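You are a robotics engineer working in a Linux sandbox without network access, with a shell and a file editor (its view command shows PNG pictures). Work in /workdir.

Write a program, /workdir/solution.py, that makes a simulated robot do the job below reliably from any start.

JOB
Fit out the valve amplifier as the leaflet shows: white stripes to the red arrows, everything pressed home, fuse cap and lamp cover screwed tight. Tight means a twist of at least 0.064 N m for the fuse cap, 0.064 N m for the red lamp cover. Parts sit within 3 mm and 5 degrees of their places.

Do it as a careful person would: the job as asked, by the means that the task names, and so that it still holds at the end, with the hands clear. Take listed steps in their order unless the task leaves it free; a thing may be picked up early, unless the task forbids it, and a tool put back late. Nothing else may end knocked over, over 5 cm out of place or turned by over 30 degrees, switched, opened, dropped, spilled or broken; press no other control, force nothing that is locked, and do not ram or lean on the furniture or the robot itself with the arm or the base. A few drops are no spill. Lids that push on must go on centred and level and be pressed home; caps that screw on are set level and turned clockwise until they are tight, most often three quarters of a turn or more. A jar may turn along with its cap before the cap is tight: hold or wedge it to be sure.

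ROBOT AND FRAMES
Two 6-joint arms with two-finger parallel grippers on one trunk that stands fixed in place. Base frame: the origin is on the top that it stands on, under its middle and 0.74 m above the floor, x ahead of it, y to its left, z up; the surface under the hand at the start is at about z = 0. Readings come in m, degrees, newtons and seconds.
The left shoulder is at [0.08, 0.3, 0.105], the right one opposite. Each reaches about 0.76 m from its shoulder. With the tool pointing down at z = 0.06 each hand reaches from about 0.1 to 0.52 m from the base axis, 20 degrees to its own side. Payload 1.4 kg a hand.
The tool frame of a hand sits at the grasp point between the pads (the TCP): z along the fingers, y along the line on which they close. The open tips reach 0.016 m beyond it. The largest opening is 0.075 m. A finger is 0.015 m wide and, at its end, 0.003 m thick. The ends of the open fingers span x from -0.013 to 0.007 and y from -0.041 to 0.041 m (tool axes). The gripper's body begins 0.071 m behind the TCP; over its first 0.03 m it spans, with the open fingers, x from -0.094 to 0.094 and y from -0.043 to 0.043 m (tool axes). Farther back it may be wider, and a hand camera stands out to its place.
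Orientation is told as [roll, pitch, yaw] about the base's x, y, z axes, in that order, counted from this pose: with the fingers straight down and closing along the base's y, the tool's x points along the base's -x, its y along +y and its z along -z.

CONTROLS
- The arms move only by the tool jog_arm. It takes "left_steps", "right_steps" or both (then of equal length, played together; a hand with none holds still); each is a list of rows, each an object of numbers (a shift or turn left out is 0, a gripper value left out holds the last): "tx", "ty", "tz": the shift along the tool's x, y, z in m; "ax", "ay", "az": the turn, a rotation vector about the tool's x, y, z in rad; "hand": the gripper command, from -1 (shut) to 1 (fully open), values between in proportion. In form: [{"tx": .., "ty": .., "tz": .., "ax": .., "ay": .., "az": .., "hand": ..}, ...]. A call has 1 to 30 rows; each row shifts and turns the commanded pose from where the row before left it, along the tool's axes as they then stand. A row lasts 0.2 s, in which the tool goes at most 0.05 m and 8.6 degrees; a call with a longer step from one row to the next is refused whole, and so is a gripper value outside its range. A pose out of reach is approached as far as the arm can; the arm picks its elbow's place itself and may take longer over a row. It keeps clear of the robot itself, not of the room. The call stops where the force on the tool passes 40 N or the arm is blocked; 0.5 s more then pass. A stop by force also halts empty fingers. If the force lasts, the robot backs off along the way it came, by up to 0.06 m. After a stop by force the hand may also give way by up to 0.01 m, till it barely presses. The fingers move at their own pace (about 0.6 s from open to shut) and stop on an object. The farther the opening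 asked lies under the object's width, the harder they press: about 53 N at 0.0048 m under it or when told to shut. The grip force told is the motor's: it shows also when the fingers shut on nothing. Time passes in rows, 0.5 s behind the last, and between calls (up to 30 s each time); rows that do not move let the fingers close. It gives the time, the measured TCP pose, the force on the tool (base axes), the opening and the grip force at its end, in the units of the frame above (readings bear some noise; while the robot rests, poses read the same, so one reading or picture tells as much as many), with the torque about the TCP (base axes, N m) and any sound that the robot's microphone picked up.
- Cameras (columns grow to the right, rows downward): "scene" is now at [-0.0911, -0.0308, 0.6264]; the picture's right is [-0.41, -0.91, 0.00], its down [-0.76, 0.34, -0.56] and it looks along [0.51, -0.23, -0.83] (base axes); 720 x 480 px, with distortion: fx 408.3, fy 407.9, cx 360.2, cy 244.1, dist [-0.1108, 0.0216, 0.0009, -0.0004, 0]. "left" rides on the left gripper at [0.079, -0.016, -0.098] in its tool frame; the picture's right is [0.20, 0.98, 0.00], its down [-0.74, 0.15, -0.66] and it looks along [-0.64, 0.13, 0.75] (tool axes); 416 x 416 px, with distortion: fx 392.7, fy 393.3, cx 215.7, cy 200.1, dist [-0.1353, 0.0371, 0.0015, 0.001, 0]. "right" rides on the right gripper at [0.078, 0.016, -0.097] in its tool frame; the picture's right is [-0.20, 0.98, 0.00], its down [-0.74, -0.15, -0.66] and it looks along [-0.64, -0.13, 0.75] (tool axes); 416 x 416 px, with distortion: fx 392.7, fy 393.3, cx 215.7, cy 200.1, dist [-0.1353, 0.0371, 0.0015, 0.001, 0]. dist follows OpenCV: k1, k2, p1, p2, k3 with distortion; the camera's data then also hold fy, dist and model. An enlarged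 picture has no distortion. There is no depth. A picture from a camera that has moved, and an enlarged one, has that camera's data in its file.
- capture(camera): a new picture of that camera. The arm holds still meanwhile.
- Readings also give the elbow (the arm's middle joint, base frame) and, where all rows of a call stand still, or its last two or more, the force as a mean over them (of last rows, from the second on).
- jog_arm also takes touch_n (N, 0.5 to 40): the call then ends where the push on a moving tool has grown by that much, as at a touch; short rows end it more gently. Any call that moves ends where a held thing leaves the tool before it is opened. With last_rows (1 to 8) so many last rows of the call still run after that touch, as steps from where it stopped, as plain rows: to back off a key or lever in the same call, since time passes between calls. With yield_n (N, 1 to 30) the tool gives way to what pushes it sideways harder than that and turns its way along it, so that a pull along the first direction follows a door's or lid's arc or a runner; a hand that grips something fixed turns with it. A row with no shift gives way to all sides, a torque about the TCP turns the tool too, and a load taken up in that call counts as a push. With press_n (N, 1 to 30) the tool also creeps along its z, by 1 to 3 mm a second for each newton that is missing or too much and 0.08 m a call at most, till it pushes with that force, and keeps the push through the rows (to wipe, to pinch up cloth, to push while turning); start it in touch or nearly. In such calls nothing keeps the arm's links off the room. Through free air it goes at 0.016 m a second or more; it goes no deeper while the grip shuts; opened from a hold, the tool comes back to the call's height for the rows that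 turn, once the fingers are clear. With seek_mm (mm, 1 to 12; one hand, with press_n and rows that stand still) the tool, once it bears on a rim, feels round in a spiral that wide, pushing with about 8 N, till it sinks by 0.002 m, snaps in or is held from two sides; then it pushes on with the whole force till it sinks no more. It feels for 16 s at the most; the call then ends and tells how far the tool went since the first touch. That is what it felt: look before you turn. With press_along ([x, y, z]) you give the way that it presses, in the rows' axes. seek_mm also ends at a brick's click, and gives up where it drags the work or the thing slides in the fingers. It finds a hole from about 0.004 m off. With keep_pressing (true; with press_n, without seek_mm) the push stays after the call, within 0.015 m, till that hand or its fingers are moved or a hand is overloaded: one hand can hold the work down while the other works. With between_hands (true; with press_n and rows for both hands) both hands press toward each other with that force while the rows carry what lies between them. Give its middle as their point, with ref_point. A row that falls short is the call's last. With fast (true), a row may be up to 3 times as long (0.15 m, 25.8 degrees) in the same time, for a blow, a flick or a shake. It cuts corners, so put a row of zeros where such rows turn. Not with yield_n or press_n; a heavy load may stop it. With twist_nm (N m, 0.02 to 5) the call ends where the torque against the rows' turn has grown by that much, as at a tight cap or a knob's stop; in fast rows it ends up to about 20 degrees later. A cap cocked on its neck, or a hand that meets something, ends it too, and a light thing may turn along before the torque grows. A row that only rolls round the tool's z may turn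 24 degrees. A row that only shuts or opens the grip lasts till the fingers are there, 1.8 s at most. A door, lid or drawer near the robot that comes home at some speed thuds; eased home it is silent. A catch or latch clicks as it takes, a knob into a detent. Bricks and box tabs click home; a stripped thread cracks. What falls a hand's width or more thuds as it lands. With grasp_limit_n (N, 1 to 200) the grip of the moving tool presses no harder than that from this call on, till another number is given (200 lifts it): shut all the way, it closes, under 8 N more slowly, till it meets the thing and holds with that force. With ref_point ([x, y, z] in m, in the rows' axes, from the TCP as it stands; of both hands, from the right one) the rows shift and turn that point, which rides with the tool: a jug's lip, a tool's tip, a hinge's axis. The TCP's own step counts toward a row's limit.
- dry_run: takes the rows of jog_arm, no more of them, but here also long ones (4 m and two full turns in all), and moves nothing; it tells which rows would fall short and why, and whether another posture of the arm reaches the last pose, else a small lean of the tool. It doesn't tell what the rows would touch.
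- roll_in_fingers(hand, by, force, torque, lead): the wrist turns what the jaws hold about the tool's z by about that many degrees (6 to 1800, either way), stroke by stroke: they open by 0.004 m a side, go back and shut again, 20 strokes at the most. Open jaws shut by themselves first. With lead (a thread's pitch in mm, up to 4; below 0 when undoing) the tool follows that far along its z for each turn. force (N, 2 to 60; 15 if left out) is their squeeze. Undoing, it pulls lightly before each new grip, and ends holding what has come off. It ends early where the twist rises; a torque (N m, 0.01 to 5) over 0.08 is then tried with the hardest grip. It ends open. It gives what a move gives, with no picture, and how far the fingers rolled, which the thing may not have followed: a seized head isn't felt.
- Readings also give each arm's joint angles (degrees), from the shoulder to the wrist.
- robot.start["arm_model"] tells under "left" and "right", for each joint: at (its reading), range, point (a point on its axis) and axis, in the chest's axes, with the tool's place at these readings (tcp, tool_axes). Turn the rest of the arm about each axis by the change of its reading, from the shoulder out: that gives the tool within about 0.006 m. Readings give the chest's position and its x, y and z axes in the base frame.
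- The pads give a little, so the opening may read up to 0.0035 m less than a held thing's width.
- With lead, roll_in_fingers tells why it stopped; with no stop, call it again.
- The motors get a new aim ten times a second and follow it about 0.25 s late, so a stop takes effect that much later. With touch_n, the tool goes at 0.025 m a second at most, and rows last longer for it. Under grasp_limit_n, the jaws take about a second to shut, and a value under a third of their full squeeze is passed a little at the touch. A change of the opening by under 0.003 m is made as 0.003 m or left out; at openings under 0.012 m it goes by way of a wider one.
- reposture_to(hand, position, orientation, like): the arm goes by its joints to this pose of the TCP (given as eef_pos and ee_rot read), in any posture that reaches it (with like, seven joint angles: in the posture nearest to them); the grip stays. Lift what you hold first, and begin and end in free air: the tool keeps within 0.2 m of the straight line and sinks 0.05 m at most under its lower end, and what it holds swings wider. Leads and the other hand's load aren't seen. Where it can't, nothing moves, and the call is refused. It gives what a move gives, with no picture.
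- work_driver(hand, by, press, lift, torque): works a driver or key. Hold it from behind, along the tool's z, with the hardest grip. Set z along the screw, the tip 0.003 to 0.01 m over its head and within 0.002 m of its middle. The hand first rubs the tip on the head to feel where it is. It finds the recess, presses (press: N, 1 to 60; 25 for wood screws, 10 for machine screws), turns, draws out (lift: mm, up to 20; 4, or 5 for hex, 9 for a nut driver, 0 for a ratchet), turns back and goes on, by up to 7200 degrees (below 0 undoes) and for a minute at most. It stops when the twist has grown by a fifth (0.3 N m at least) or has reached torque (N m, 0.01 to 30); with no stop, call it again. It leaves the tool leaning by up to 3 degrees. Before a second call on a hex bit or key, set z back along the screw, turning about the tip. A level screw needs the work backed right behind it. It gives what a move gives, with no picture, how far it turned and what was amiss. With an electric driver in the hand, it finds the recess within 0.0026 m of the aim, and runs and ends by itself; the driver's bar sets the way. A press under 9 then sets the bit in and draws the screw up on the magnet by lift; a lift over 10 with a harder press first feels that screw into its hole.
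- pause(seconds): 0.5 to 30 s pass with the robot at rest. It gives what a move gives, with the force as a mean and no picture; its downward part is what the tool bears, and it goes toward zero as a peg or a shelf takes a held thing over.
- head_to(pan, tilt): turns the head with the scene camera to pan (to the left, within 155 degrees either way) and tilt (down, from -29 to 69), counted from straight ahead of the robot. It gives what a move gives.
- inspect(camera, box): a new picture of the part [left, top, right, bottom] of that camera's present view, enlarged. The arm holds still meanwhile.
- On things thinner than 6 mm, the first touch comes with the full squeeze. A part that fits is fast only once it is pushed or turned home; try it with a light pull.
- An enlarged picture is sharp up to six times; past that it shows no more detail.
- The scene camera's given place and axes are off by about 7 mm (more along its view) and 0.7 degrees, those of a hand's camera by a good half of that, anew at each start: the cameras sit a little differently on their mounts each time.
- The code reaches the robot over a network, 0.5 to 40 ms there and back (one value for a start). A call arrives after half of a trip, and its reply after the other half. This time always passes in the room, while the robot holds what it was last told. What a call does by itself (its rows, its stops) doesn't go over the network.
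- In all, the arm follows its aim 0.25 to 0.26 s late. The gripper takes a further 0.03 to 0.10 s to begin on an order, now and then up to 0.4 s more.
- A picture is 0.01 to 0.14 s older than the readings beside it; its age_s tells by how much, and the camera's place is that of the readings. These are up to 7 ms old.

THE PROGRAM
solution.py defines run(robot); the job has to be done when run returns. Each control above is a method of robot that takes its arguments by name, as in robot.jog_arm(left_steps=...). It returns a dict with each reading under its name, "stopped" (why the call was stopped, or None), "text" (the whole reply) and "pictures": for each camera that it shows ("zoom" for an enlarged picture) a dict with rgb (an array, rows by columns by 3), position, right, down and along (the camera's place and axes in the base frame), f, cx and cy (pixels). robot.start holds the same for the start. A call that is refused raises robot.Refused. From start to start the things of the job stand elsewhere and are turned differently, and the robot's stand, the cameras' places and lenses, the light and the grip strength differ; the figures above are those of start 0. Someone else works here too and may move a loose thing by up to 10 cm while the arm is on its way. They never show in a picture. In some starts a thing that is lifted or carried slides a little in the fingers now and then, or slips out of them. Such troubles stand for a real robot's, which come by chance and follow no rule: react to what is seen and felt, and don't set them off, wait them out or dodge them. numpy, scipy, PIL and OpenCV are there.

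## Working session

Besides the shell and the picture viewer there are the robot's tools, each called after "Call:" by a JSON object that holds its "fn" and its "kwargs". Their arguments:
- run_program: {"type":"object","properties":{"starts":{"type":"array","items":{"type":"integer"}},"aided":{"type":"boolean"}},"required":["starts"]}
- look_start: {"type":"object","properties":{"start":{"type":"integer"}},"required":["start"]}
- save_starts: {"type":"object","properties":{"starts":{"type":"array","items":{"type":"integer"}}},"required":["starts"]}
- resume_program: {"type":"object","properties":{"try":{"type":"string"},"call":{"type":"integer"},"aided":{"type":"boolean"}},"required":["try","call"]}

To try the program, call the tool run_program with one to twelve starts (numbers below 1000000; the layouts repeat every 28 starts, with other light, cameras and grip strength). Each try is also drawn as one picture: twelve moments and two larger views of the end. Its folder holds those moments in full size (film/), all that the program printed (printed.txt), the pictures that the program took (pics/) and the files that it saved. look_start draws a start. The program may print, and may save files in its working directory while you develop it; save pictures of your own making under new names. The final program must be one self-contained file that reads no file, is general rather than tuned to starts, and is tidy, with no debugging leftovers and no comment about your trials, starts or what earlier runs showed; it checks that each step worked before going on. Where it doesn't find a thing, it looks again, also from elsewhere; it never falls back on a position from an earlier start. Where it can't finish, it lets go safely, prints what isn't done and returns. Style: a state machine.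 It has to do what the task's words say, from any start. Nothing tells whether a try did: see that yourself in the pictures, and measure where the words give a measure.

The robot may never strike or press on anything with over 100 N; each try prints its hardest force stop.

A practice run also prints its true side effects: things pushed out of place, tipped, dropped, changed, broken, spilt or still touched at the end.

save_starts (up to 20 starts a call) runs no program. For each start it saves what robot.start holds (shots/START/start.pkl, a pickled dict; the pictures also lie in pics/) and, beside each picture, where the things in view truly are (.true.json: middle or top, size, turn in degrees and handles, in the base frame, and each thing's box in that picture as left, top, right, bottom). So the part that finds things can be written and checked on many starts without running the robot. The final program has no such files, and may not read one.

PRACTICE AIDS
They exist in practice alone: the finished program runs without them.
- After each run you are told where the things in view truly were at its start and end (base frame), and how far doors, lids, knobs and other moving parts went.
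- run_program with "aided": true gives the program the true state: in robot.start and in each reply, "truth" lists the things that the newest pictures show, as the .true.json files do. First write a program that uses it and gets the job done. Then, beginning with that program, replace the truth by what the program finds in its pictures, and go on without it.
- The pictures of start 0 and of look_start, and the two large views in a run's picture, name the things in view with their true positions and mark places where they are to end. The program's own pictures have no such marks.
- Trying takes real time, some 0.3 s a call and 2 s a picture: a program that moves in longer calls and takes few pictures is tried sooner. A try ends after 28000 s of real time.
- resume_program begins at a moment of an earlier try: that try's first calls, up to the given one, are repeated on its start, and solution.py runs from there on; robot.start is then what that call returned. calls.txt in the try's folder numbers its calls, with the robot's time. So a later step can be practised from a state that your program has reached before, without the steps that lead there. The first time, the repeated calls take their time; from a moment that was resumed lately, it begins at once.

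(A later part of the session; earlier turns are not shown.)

```bash
cd /workdir; wc -l src/*.py; cat src/30_rig.py src/85_hands.py
```

```text
   198 src/10_geometry.py
   347 src/20_calibration.py
   239 src/30_rig.py
   249 src/40_space.py
   352 src/50_parts.py
   403 src/60_vision.py
   214 src/65_edges.py
   366 src/70_plan.py
   341 src/80_eyes.py
   322 src/85_hands.py
   302 src/90_job.py
  3333 total

# ----------------------------------------------------------------------------
# The robot, moved in true (calibrated) poses
# ----------------------------------------------------------------------------

FULL_OPENING = 0.075
ROW_SECONDS = 0.2
JOINT_LAG, MOST_BEND = 0.3 * DEG, 11 * DEG
STIFFNESS = np.array([85.0, 85.0, 85.0, 12.0, 12.0, 12.0])
ROW_KEYS = ("tx", "ty", "tz", "ax", "ay", "az")
ROW_LIMITS = np.array([0.049, 8.4 * DEG])


def straight_poses(start, end, count):
    """Evenly spaced poses after the start, up to the end."""
    step = step_between(start, end)
    shares = np.arange(1, count + 1)[:, None] / count
    return start @ pose(Rotation.from_rotvec(shares * step[3:]).as_matrix(), shares * step[:3])


def rows_through(poses):
    return [dict(zip(ROW_KEYS, map(float, step))) for step in step_between(np.array(poses[:-1]), np.array(poses[1:]))]


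def bent(side, joints, point, force):
    """What the soft arm has to be told, so that in this posture a point of the tool exerts that force."""
    return joints + slopes(lambda posture: apply(tool_pose(side, posture), point), joints)[1].T @ force / STIFFNESS


class Rig:
    """The arms, the head and the cameras."""

    def __init__(self, robot):
        self.robot, self.reply = robot, robot.start
        self.calibration = Calibration(robot.start)
        self.commanded = {side: read_tool(robot.start, side) for side in SIDES}
        self.lenses = {name: Picture(name, data) for name, data in robot.start["pictures"].items()}
        self.aim = {side: FULL_OPENING for side in SIDES}
        self.stopped, self.heard = set(), ""

    def call(self, control, **arguments):
        try:
            reply = getattr(self.robot, control)(**arguments)
        except self.robot.Refused as refusal:
            raise Trouble(f"{control} was refused: {refusal}") from None
        self.heard += "".join(line for line in reply["text"].splitlines() if line.startswith("heard"))
        if "left_eef_pos" in reply:
            self.reply = reply
            for side in SIDES:
                self.calibration.arm_moved(side, self.read_joints(side))
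        return reply

    def read_joints(self, side):
        joints = joints_for(side, read_tool(self.reply, side))
        told = np.array(self.reply[side + "_joint angles"])[[0, 1, 3, 4, 5, 6]] * DEG
        return joints if np.all(abs(joints - told) < 1 * DEG) else told

    def joints(self, side):
        return self.calibration.true_joints(side, self.read_joints(side))

    def tool(self, side):
        return tool_pose(side, self.joints(side))

    def width(self, side):
        return self.reply[side + "_width"]

    def latches(self):
        """How many more snaps than pops have been heard."""
        return self.heard.count("snap") - self.heard.count("pop")

    def twist(self, side):
        """The torque on the tool about the upright."""
        return self.reply[side + "_ft_torque"][2]

    # Looking

    def turn_head(self, point):
        offset = point - self.lenses["scene"].told[:3, 3]
        tilt = np.arctan2(-offset[2], np.hypot(offset[0], offset[1]))
        self.call("head_to", pan=float(np.clip(heading(offset) / DEG, -150, 150)), tilt=float(np.clip(tilt / DEG, -25, 68)))
        self.calibration.head_moved()
        return self.look("scene")

    def look(self, camera):
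        picture = Picture(camera, self.call("capture", camera=camera)["pictures"][camera])
        self.calibration.locate(picture)
        self.lenses[camera] = picture
        return picture

    def lens(self, camera):
        """The camera as it stands now, for telling where things will show."""
        lens = self.lenses[camera]
        view = Picture.__new__(Picture)
        view.__dict__.update(lens.__dict__)
        if camera != "scene":
            view.told = read_tool(self.reply, camera) @ self.calibration.nominal_mount[camera]
        self.calibration.locate(view)
        return view

    def look_closely(self, camera, points, border=0.01):
        """An enlarged picture of these points, or None if they are out of view."""
        lens, points = self.lens(camera), np.reshape(points, (-1, 3))
        pixels = lens.project(points)
        if pixels.min() < -2000 or not lens.holds(pixels.mean(0), 4):
            return None
        half = (np.ptp(pixels, axis=0) / 2 + border / lens.scale_at(points.mean(0)))
        half = np.maximum(half, lens.size / 12)
        middle = (pixels.min(0) + pixels.max(0)) / 2
        low, high = np.maximum(middle - half, 0), np.minimum(middle + half, lens.size - 1)
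        if np.all(high - low > 0.8 * lens.size):
            return self.look(camera)
        reply = self.call("inspect", camera=camera, box=[int(round(v)) for v in (*low, *high)])
        picture = Picture(camera, reply["pictures"]["zoom"])
        self.calibration.locate(picture)
        return picture

    # Moving

    def jog(self, side, joints, opening=None, **options):
        """Runs through true postures, one for each row. The fingers narrow in the first row or widen in the last."""
        joints = np.reshape(joints, (-1, 6))
        if np.isnan(joints).any():
            raise Trouble("a pose is out of reach")
        anchors = np.unique(np.r_[np.arange(0, len(joints), 5), len(joints) - 1])
        errors = np.array([joints[k] - self.calibration.read_joints(side, joints[k]) for k in anchors])
        errors = np.column_stack([np.interp(np.arange(len(joints)), anchors, column) for column in errors.T])
        poses, limits = [self.commanded[side]], ROW_LIMITS * (3 if options.get("fast") else 1)
        for target in tool_pose(side, np.clip(joints - errors, JOINT_LOW, JOINT_HIGH)):
            sizes = np.linalg.norm(step_between(poses[-1], target).reshape(2, 3), axis=1)
            poses += list(straight_poses(poses[-1], target, 1 + int(max(sizes / limits))))
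        rows = rows_through(poses)
        if opening is not None:
            rows[0 if opening < self.aim[side] else -1]["hand"] = self.grip_command(side, opening)
        for first in range(0, len(rows), 30):
            reply = self.call("jog_arm", **{side + "_steps": rows[first:first + 30]}, **options)
            if reply["stopped"] or "out of reach" in reply["text"]:
                self.commanded[side] = read_tool(reply, side)
                self.stopped.add(side)
                if reply["stopped"]:
                    raise Trouble(f"the {side} arm has stopped: {reply['stopped']}")
                self.relax(side)
                if np.any(np.linalg.norm(step_between(self.commanded[side], poses[-1]).reshape(2, 3), axis=1) > (0.004, 3 * DEG)):
                    raise Astray(f"a pose is out of the {side} arm's reach")
                return
        self.commanded[side] = poses[-1]

    def would_reach(self, side, tool):
        """Whether the robot lets the tool come to a pose, however near to its own body that is."""
        joints = joints_for(side, shifted(tool, 0.002 * unit(arm_root(side) * (1, 1, 0) - tool[:3, 3])))
        if np.isnan(joints).any() or own_arm_gaps(side, joints)[0] > 0.005:
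            return True
        way = np.linspace(self.read_joints(side), self.calibration.read_joints(side, joints), 5)[1:]
        return "no clear posture" not in self.call("dry_run", **{side + "_steps": rows_through([self.commanded[side], *tool_pose(side, way)])})["text"]

    def relax(self, side):
        """After a stop, makes the pose in which the arm stands exactly its commanded one."""
        if side in self.stopped:
            self.stopped.remove(side)
            told, reply = read_tool(self.reply, side), self.reply
            self.call("reposture_to", hand=side, position=reply[side + "_eef_pos"], orientation=reply[side + "_ee_rot"])
            self.commanded[side] = told

    def grip_command(self, side, opening):
        self.aim[side] = float(np.clip(opening, 0, FULL_OPENING))
        return 2 * self.aim[side] / FULL_OPENING - 1

    def set_fingers(self, side, opening, squeeze=200.0):
        self.call("jog_arm", **{side + "_steps": [{"hand": self.grip_command(side, opening)}]}, grasp_limit_n=squeeze)

    def glide(self, side, target, speed=0.08, lead=0.0):
        """Moves the tool in a straight line; the lead is added to the joints to make up for their lag."""
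        start = self.tool(side)
        step = step_between(start, target)
        count = int(np.ceil(max(np.linalg.norm(step[:3]) / (speed * ROW_SECONDS), np.linalg.norm(step[3:]) / (6 * DEG), 1)))
        self.jog(side, joints_for(side, straight_poses(start, target, count)) + lead)

    def lead_toward(self, side, target):
        """By how much the joints have to be told past a pose to get there."""
        return JOINT_LAG * np.clip((joints_for(side, target) - self.joints(side)) / JOINT_LAG, -1, 1)

    def push(self, side, point, force):
        """Bends the soft arm so that a point of the tool pushes straight down; returns how high the point then is."""
        told = self.calibration.true_joints(side, joints_for(side, self.commanded[side]))
        goal = bent(side, self.joints(side), point, -UP * force)
        try:
            self.jog(side, told + np.array([0.4, 0.75, 1, 1])[:, None] * (goal - told))
        except Trouble:
            self.relax(side)
        return apply(self.tool(side), point)[2]

    def most_push(self, side, point):
        """The hardest such push under which the wrist does not give too much."""
        joints = self.joints(side)
        return MOST_BEND / abs(bent(side, joints, point, -UP) - joints).max()

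    def ease(self, side):
        """Takes the push off the arm."""
        told = self.calibration.true_joints(side, joints_for(side, self.commanded[side]))
        self.jog(side, np.linspace(told, self.joints(side), 3)[1:])


class Descent:
    """Brings a point of the tool exactly over a place and lowers it from there.

    Friction leaves each joint short of its aim by a steady amount if it always comes from
    the same side, so each approach starts a little higher and learns from the one before.
    """

    def __init__(self, rig, side, point, target):
        self.rig, self.side, self.point, self.target = rig, side, point, target
        run_up = joints_for(side, shifted(target, 0.007 * UP)) - joints_for(side, target)
        self.run_up = np.copysign(np.maximum(abs(run_up), 0.7 * DEG), run_up)
        self.lead = -JOINT_LAG * np.sign(self.run_up)

    def miss(self):
        return apply(self.rig.tool(self.side), self.point) - apply(self.target, self.point)

    def hover_at(self, target, tolerance):
        self.target, goal = target, joints_for(self.side, target)
        for _ in range(4):
            self.rig.jog(self.side, [goal + self.run_up] * 2 + [goal + share * self.run_up + self.lead for share in (0.4, 0)])
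            self.lead = np.clip(self.lead + goal - self.rig.joints(self.side), -4 * JOINT_LAG, 4 * JOINT_LAG)
            if np.linalg.norm(self.miss()[:2]) < tolerance:
                return

    def sink(self, depth, speed=0.02):
        """Goes down by so much; returns how far the point has stayed above that."""
        start, self.target = self.target, shifted(self.target, -depth * UP)
        poses = straight_poses(start, self.target, int(np.ceil(max(abs(depth) / (speed * ROW_SECONDS), 1))))
        self.rig.jog(self.side, joints_for(self.side, poses) + self.lead)
        return self.miss()[2]

    def feel_down(self, rim, level):
        """Lowers the point in short steps past a rim, till it is held up or at the level; returns how high it then is."""
        for stop in np.unique(np.maximum(rim - np.r_[0.004, np.arange(0.009, 0.08, 0.01)], level - 0.001))[::-1]:
            short = self.sink(max(apply(self.target, self.point)[2] - stop, 0), 0.02 if stop > rim - 0.01 else 0.05)
            if short > 0.0028 and self.sink(0.0025) - short > 0.0012:
                break
        return apply(self.rig.tool(self.side), self.point)[2]


# ----------------------------------------------------------------------------
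# Taking parts, putting them down and fitting them
# ----------------------------------------------------------------------------

SCREWING_SQUEEZE, TIGHT_TWIST, THREAD_ANGLE = 40.0, 0.17, 3.1 * 360 * DEG
LIGHT_PUSH, PUSHES_IN_HAND, PUSHES_ON_TOP = 2.0, (9, 18, 23), (18, 25, 30, 34)
TRIES_ASIDE = (0.0, 0.0, 0.6, -0.6, 0.0)


class Hands:
    """The work of the hand that holds a part."""

    def __init__(self, rig, bench, arms, eyes):
        self.rig, self.bench, self.arms, self.eyes = rig, bench, arms, eyes
        self.opening, self.width = FULL_OPENING, 0.0

    def settle_at(self, tool, speed=0.06, tolerance=0.0015):
        """Glides to a pose and makes up for what the arm stays short of it."""
        rig, side = self.rig, self.arms.side
        lead = rig.lead_toward(side, tool)
        rig.glide(side, tool, speed, lead)
        if np.linalg.norm(rig.tool(side)[:3, 3] - tool[:3, 3]) > tolerance:
            rig.glide(side, tool, speed, np.clip(lead + joints_for(side, tool) - rig.joints(side), -3 * JOINT_LAG, 3 * JOINT_LAG))

    def come_to(self, pick):
        """Brings the open hand from just short of a hold into it."""
        rig, side = self.rig, pick.side
        self.opening = pick.opening
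        if abs(rig.aim[side] - pick.opening) > 0.002:
            rig.set_fingers(side, pick.opening)
        rig.glide(side, shifted(pick.tool, 0.7 * pick.way))
        self.settle_at(pick.tool)

    def take(self, part, pick):
        rig, arms, side = self.rig, self.arms, pick.side
        self.come_to(pick)
        rig.set_fingers(side, 0.0)
        grip, height = pinched(part.kind, inverse(rig.tool(side)) @ part.frame)
        self.width = rig.width(side)
        if not 2 * part.kind.radius_at(height + np.array([-0.006, 0.006])).min() - 0.0037 < self.width < pick.opening - 0.003:
            raise Trouble(f"the fingers did not close on the {part.kind.name}")
        arms.held, arms.grip, part.handled = part, grip, True

    def holds(self):
        return self.arms.held is not None and self.rig.width(self.arms.side) > 0.6 * self.width

    def make_sure_of_hold(self):
        if not self.holds():
            raise Trouble(f"the {self.arms.held.kind.name} has slipped out of the fingers")

    def foot(self):
        return apply(self.rig.tool(self.arms.side), self.arms.grip[:3, 3])

    def push(self, force):
        return self.rig.push(self.arms.side, self.arms.grip[:3, 3], force)

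    def lift(self, straight):
        """Draws the part straight up by so much, or else takes the best way into the clear; it is let go if it is stuck."""
        rig, side, part, start = self.rig, self.arms.side, self.arms.held, self.foot()[2]
        tool = rig.tool(side)
        way = straight * UP if straight else way_off(rig.calibration, self.arms.router(side, self.width), tool, HOVER)[0]
        rig.glide(side, shifted(tool, way), 0.06)
        if self.foot()[2] < start + straight - 0.012 and self.push(-PUSHES_IN_HAND[-1]) < start + 0.006:
            self.let_go()
            raise Trouble(f"the {part.kind.name} is stuck")
        self.arms.follow()
        self.make_sure_of_hold()
        part.seat = None

    def let_go(self):
        rig, arms, part = self.rig, self.arms, self.arms.held
        rig.ease(arms.side)
        rig.set_fingers(arms.side, self.opening)
        arms.held = None
        self.back_off(part)

    def back_off(self, part):
        rig, side = self.rig, self.arms.side
        tool = rig.tool(side)
        way, _ = way_from(rig.calibration, self.bench, part, side, self.opening, tool)
        rig.glide(side, shifted(tool, way))

    def put_back(self, pick):
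        """Returns what the hand holds to where it was taken."""
        if np.linalg.norm(self.rig.tool(pick.side)[:3, 3] - pick.tool[:3, 3]) > 0.05:
            self.arms.travel(pick.side, joints_for(pick.side, shifted(pick.tool, pick.way)))
        self.settle_at(pick.tool, 0.04, 0.004)
        self.arms.follow()
        self.let_go()

    def lookouts(self, place, frame):
        """Tool poses from which to aim at a place: right over it, or first drawn back if the part would hide it."""
        arms, calibration = self.arms, self.rig.calibration
        over = shifted(frame, place.lift * UP) @ inverse(arms.grip)
        if isinstance(place, (Hole, Seat)) and over[2, 0] > 0.45:
            tools = shifted(over, np.array([[0.0], [0.02]]) * UP - (0.026 + arms.held.kind.radius) * unit(over[:3, 0] * (1, 1, 0)))
            yield from tools[room_for(calibration, arms.router(arms.side, self.width), tools) > 0.005][:1]
        yield over

    def aim(self, place, frame, level=None):
        """Looks at the held part and its place; returns the pose in which it is to end there."""
        bench, part, foot = self.bench, self.arms.held, frame[:3, 3]
        self.make_sure_of_hold()
        if isinstance(place, Rest):
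            sight = self.eyes.look_in_hand(level=level)
            if isinstance(place, Hole):
                self.eyes.find_rack(sight, 0.002 if level is None else 0.004)
                self.arms.follow()
                foot = bench.hole_near(foot)
        else:
            post = np.array([*foot[:2], DECK_Z])
            sight = self.eyes.look_in_hand(post + 0.01 * np.vstack([circle(4), 2.5 * UP]), level)
            if place.holder:
                foot = foot + self.eyes.find_holder(sight, place.holder, post) - post
        keyed = isinstance(place, Seat) and part.kind.stripe
        return along_axis(frame[:3, 2], foot, (frame if keyed else part.frame)[:3, 0])

    def line_up(self, place, frame):
        """Moves the part until it shows right over its place; returns the pose in which it is to end."""
        rig, arms = self.rig, self.arms
        for _ in range(3):
            frame = self.aim(place, frame)
            column = shifted(frame @ inverse(arms.grip), np.linspace(place.lift, 0, 4)[:, None] * UP)
            step = step_between(rig.tool(arms.side), column[0])
            room = room_for(rig.calibration, empty_hand(arms.side, self.width, self.bench.obstacles([arms.held])), column)
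            if room.min() < -0.0015 or np.linalg.norm(step[3:]) > 30 * DEG:
                raise Trouble(f"the {arms.held.kind.name} sits too differently in the fingers")
            if np.linalg.norm(step[:3]) < 0.005 and np.linalg.norm(step[3:]) < 5 * DEG:
                break
            rig.glide(arms.side, column[0], lead=rig.lead_toward(arms.side, column[0]))
        return frame

    def tool_at(self, frame, height):
        """The tool's pose with the part over its own, and its foot so high."""
        return shifted(frame, (height - frame[2, 3]) * UP) @ inverse(self.arms.grip)

    def lower_in(self, place, frame):
        """Lowers the part past each ledge from a hover just over it, stirring it where it is held up; returns whether it is down.

        What goes over something is always stirred on the last ledge, as that is too low to be told by the height alone.
        """
        rig, arms = self.rig, self.arms
        for ledge, floor in zip(place.ledges, [*np.add(place.ledges[1:], 0.004), frame[2, 3]]):
            descent = Descent(rig, arms.side, arms.grip[:3, 3], self.tool_at(frame, ledge + 0.004))
            descent.hover_at(descent.target, place.play / 2)
            height, past = descent.feel_down(ledge, floor), max(ledge - 0.005, floor + 0.002)
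            for anyway in (ledge == place.ledges[-1] < place.rim, False):
                if (anyway or height > past) and not rig.latches():
                    height = self.stir(frame, height, 0.001 + 3 * place.play)
            if height > past or rig.latches():
                return rig.latches() != 0
        return True

    def stir(self, frame, height, radius):
        """Draws the foot to and fro through its place in ever new directions, under a light push; returns how high it then is."""
        side, foot, middle = self.arms.side, self.arms.grip[:3, 3], self.tool_at(frame, height)
        ways = np.repeat(circle(16)[7 * np.arange(9) % 16], 3, axis=0) * np.resize([0.4, 1, 1], 27)[:, None]
        self.rig.jog(side, [bent(side, joints_for(side, shifted(middle, radius * way)), foot, LIGHT_PUSH * (0.5 * way - 1.5 * UP))
                            for way in [*ways, 0 * UP]])
        return self.push(4 * LIGHT_PUSH)

    def slanted(self, place, frame, way, tilt, along, height):
        """The tool's pose with the part leaning by a share of the slant, and its foot so far along a way and so high."""
        turn = Rotation.from_rotvec(tilt * np.copysign(place.slant, place.slide) * np.cross(UP, way)).as_matrix()
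        return pose(turn @ frame[:3, :3], np.append(frame[:2, 3], height) + along * way) @ inverse(self.arms.grip)

    def slides(self, place, frame):
        """The ways along which the arm has room to slide the part in; best are those in the arm's own plane."""
        arms, reach = self.arms, abs(place.slide)
        across = link_frames(arms.side, joints_for(arms.side, self.tool_at(frame, place.rim)))[0][:3, 1]
        router = empty_hand(arms.side, self.width, self.bench.obstacles([arms.held]))
        for line in (np.cross(UP, across), across) if reach else ():
            ways = [way for way in (line, -line) if room_for(self.rig.calibration, router, np.array(
                [self.slanted(place, frame, way, 1, along, place.rim + up) for along, up in ((-reach, 0.015), (reach / 2, -0.003))])).min() > 0.002]
            if ways:
                return ways
        return []

    def slide_in(self, place, frame, way):
        """Draws the leaning part over the rim until its edge catches in the hole, and rights it; returns whether it is in."""
        rig, side, foot, reach = self.rig, self.arms.side, self.arms.grip[:3, 3], abs(place.slide)

        def posture(tilt, along, height, force=0 * UP):
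            return bent(side, joints_for(side, self.slanted(place, frame, way, tilt, along * reach, height)), foot, force)

        top = place.rim + 0.003 + 1.5 * reach * np.sin(place.slant)
        rig.jog(side, [posture(0, 0, top + 0.003), posture(0.5, -0.5, top + 0.005)])
        descent = Descent(rig, side, foot, self.slanted(place, frame, way, 1, -reach, top))
        descent.hover_at(descent.target, reach / 3)
        rig.jog(side, descent.lead + [posture(1, -1, (top + place.rim) / 2), posture(1, -1, place.rim - 0.001),
                                      posture(1, -1, place.rim - 0.001, -LIGHT_PUSH / 2 * UP)])
        touch = min(self.foot()[2], place.rim + 0.002) - 0.001
        drawing = [posture(1, 1.4 * share - 1, touch, LIGHT_PUSH * (share * way - UP)) for share in (0.25, 0.5, 0.75, 1)]
        righting = [posture(tilt, 0.4, touch - 0.002 * (1 - tilt), LIGHT_PUSH * (way - UP)) for tilt in (0.8, 0.6, 0.4, 0.2, 0, 0)]
        rig.jog(side, descent.lead * (1, 0, 0, 0, 1, 1) + (drawing + righting))
        height = self.push(2 * LIGHT_PUSH)
        if height > max(touch - 0.0028, place.rim - 0.005):
            return False
        rig.glide(side, shifted(rig.tool(side), min(frame[2, 3] - height - 0.001, -0.002) * UP), 0.025)
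        return self.foot()[2] < max(touch - 0.0055, frame[2, 3] + 0.003)

    def touch_rim(self, place, frame):
        """Sets the part down on the rim beside the hole, to learn how high its foot is; returns whether it has met the rim."""
        rig, side = self.rig, self.arms.side
        beside_hole = shifted(frame, 2 * place.slide * unit(rig.tool(side)[:3, 1] * (1, 1, 0)))
        descent = Descent(rig, side, self.arms.grip[:3, 3], self.tool_at(beside_hole, place.rim + 0.008))
        descent.hover_at(descent.target, 0.001)
        return descent.feel_down(place.rim, place.rim - 0.011) > place.rim - 0.008

    def feed_in(self, place, frame):
        """Gets the part into its place in light touches, with a new look after each miss; returns its pose there."""
        self.rig.heard = ""
        for attempt, aside in enumerate(TRIES_ASIDE):
            ways = self.slides(place, frame)
            if ways:
                way = ways[attempt % len(ways)]
                is_down = self.slide_in(place, shifted(frame, aside * place.slide * np.cross(UP, ways[0])), way)
            else:
                is_down = self.lower_in(place, frame)
            if is_down and (isinstance(place, Hole) or np.linalg.norm((self.foot() - frame[:3, 3])[:2]) < 0.007):
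                return frame
            on_rim = self.foot()[2] > place.rim - 0.004
            if not on_rim and ways:
                self.lift(place.rim + 0.012 - self.foot()[2])
                on_rim = self.touch_rim(place, frame)
            if not on_rim:
                self.lift(place.rim + 0.012 - self.foot()[2])
            frame = self.aim(place, frame, place.rim if on_rim else None)
        raise Trouble(f"the {self.arms.held.kind.name} does not go in")

    def put_down(self, rest, frame):
        arms, part = self.arms, self.arms.held
        if isinstance(rest, Hole):
            frame = self.feed_in(rest, self.line_up(rest, frame))
        else:
            try:
                frame = self.line_up(rest, frame)
            except Mistaken:
                part.handled = part.oriented = False
            self.settle_at(shifted(frame, -0.0015 * UP) @ inverse(arms.grip), 0.04, 0.004)
        self.make_sure_of_hold()
        arms.follow()
        part.move_to(frame[:3, 3], frame[:3, 2])
        part.examined = part.handled and frame[2, 2] > 0.99
        self.let_go()

    def press_home(self, seat):
        """Pushes the part till it snaps in, as hard as fingers and wrist allow; or lightly to its level, if it does not snap."""
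        rig, arms = self.rig, self.arms
        if seat.snaps:
            for force in np.unique(np.minimum(PUSHES_IN_HAND, rig.most_push(arms.side, arms.grip[:3, 3]))):
                if not rig.latches():
                    self.push(force)
            if rig.latches() < 0:
                raise Trouble(f"the {seat.kind.name} has loosened what is under it")
        elif not any(self.foot()[2] < seat.level + 0.002 or self.push(force) < seat.level + 0.003 for force in (5, 10)):
            raise Trouble(f"the {seat.kind.name} does not go home")

    def insert(self, seat, frame):
        part = self.arms.held
        frame = self.line_up(seat, frame)
        if part.kind.stripe and not part.stripe_seen:
            raise Trouble(f"the stripe of the {part.kind.name} does not show")
        frame = self.feed_in(seat, frame)
        part.seat = seat
        self.press_home(seat)
        part.frame = frame
        self.let_go()
        part.frame = shifted(frame, -seat.drop * UP)

    def press_on_top(self, part, pick):
        """Pushes a part that is in its seat with the fingertips, ever harder, till it snaps."""
        rig, side, tips = self.rig, pick.side, TIP_Z * UP
        rig.heard, self.opening, above = "", pick.opening, shifted(pick.tool, 0.006 * UP)
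        rig.glide(side, shifted(above, 0.007 * UP))
        descent = Descent(rig, side, tips, above)
        descent.hover_at(above, 0.001)
        descent.sink(0.009)
        is_there = rig.push(side, tips, 9) > part.point(part.kind.length)[2] - 0.007
        for force in PUSHES_ON_TOP:
            if is_there and rig.latches() < 1:
                rig.push(side, tips, force)
        rig.ease(side)
        rig.glide(side, shifted(rig.tool(side), 0.008 * UP))
        self.back_off(part)
        if not is_there:
            raise Mistaken(f"no {part.kind.name} is under the fingertips")

    def twist_after(self, side, postures):
        """Turns what the fingers hold; returns the torque that this takes, which is endless where they skid round it."""
        try:
            self.rig.jog(side, postures, fast=True)
        except Trouble:
            if "left the tool" in str(self.rig.reply["stopped"]):
                return np.inf
            raise
        return self.rig.twist(side)

    def screw_tight(self, part, pick, arc):
        """Turns a cap clockwise in strokes along an arc of tool poses, till its thread is used up and it is tight twice running.

        The twist that counts as tight is the one asked for and the friction of the wrist on top.
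        """
        rig, side = self.rig, pick.side
        ahead, back = joints_for(side, shifted(arc, -0.003 * UP)), joints_for(side, arc)
        self.come_to(pick)
        turned, twists = 0.0, []
        while turned < 2 * THREAD_ANGLE:
            rig.set_fingers(side, 0.0, SCREWING_SQUEEZE)
            if rig.width(side) < 0.0135:
                raise Mistaken(f"no {part.kind.name} is between the fingers")
            for rows in np.array_split(np.arange(len(arc))[::-2][::-1], 1 + len(arc) // 12):
                twists.append(self.twist_after(side, ahead[rows]))
            turned += (len(arc) - 1) * ARC_STEP
            rig.set_fingers(side, pick.opening)
            rig.relax(side)
            if turned > THREAD_ANGLE and min(twists[-2:]) > TIGHT_TWIST:
                return self.back_off(part)
            rig.jog(side, np.concatenate([back[::-3], back[[0, 0]]]), fast=True)
        raise Trouble(f"the {part.kind.name} does not get tight")
```

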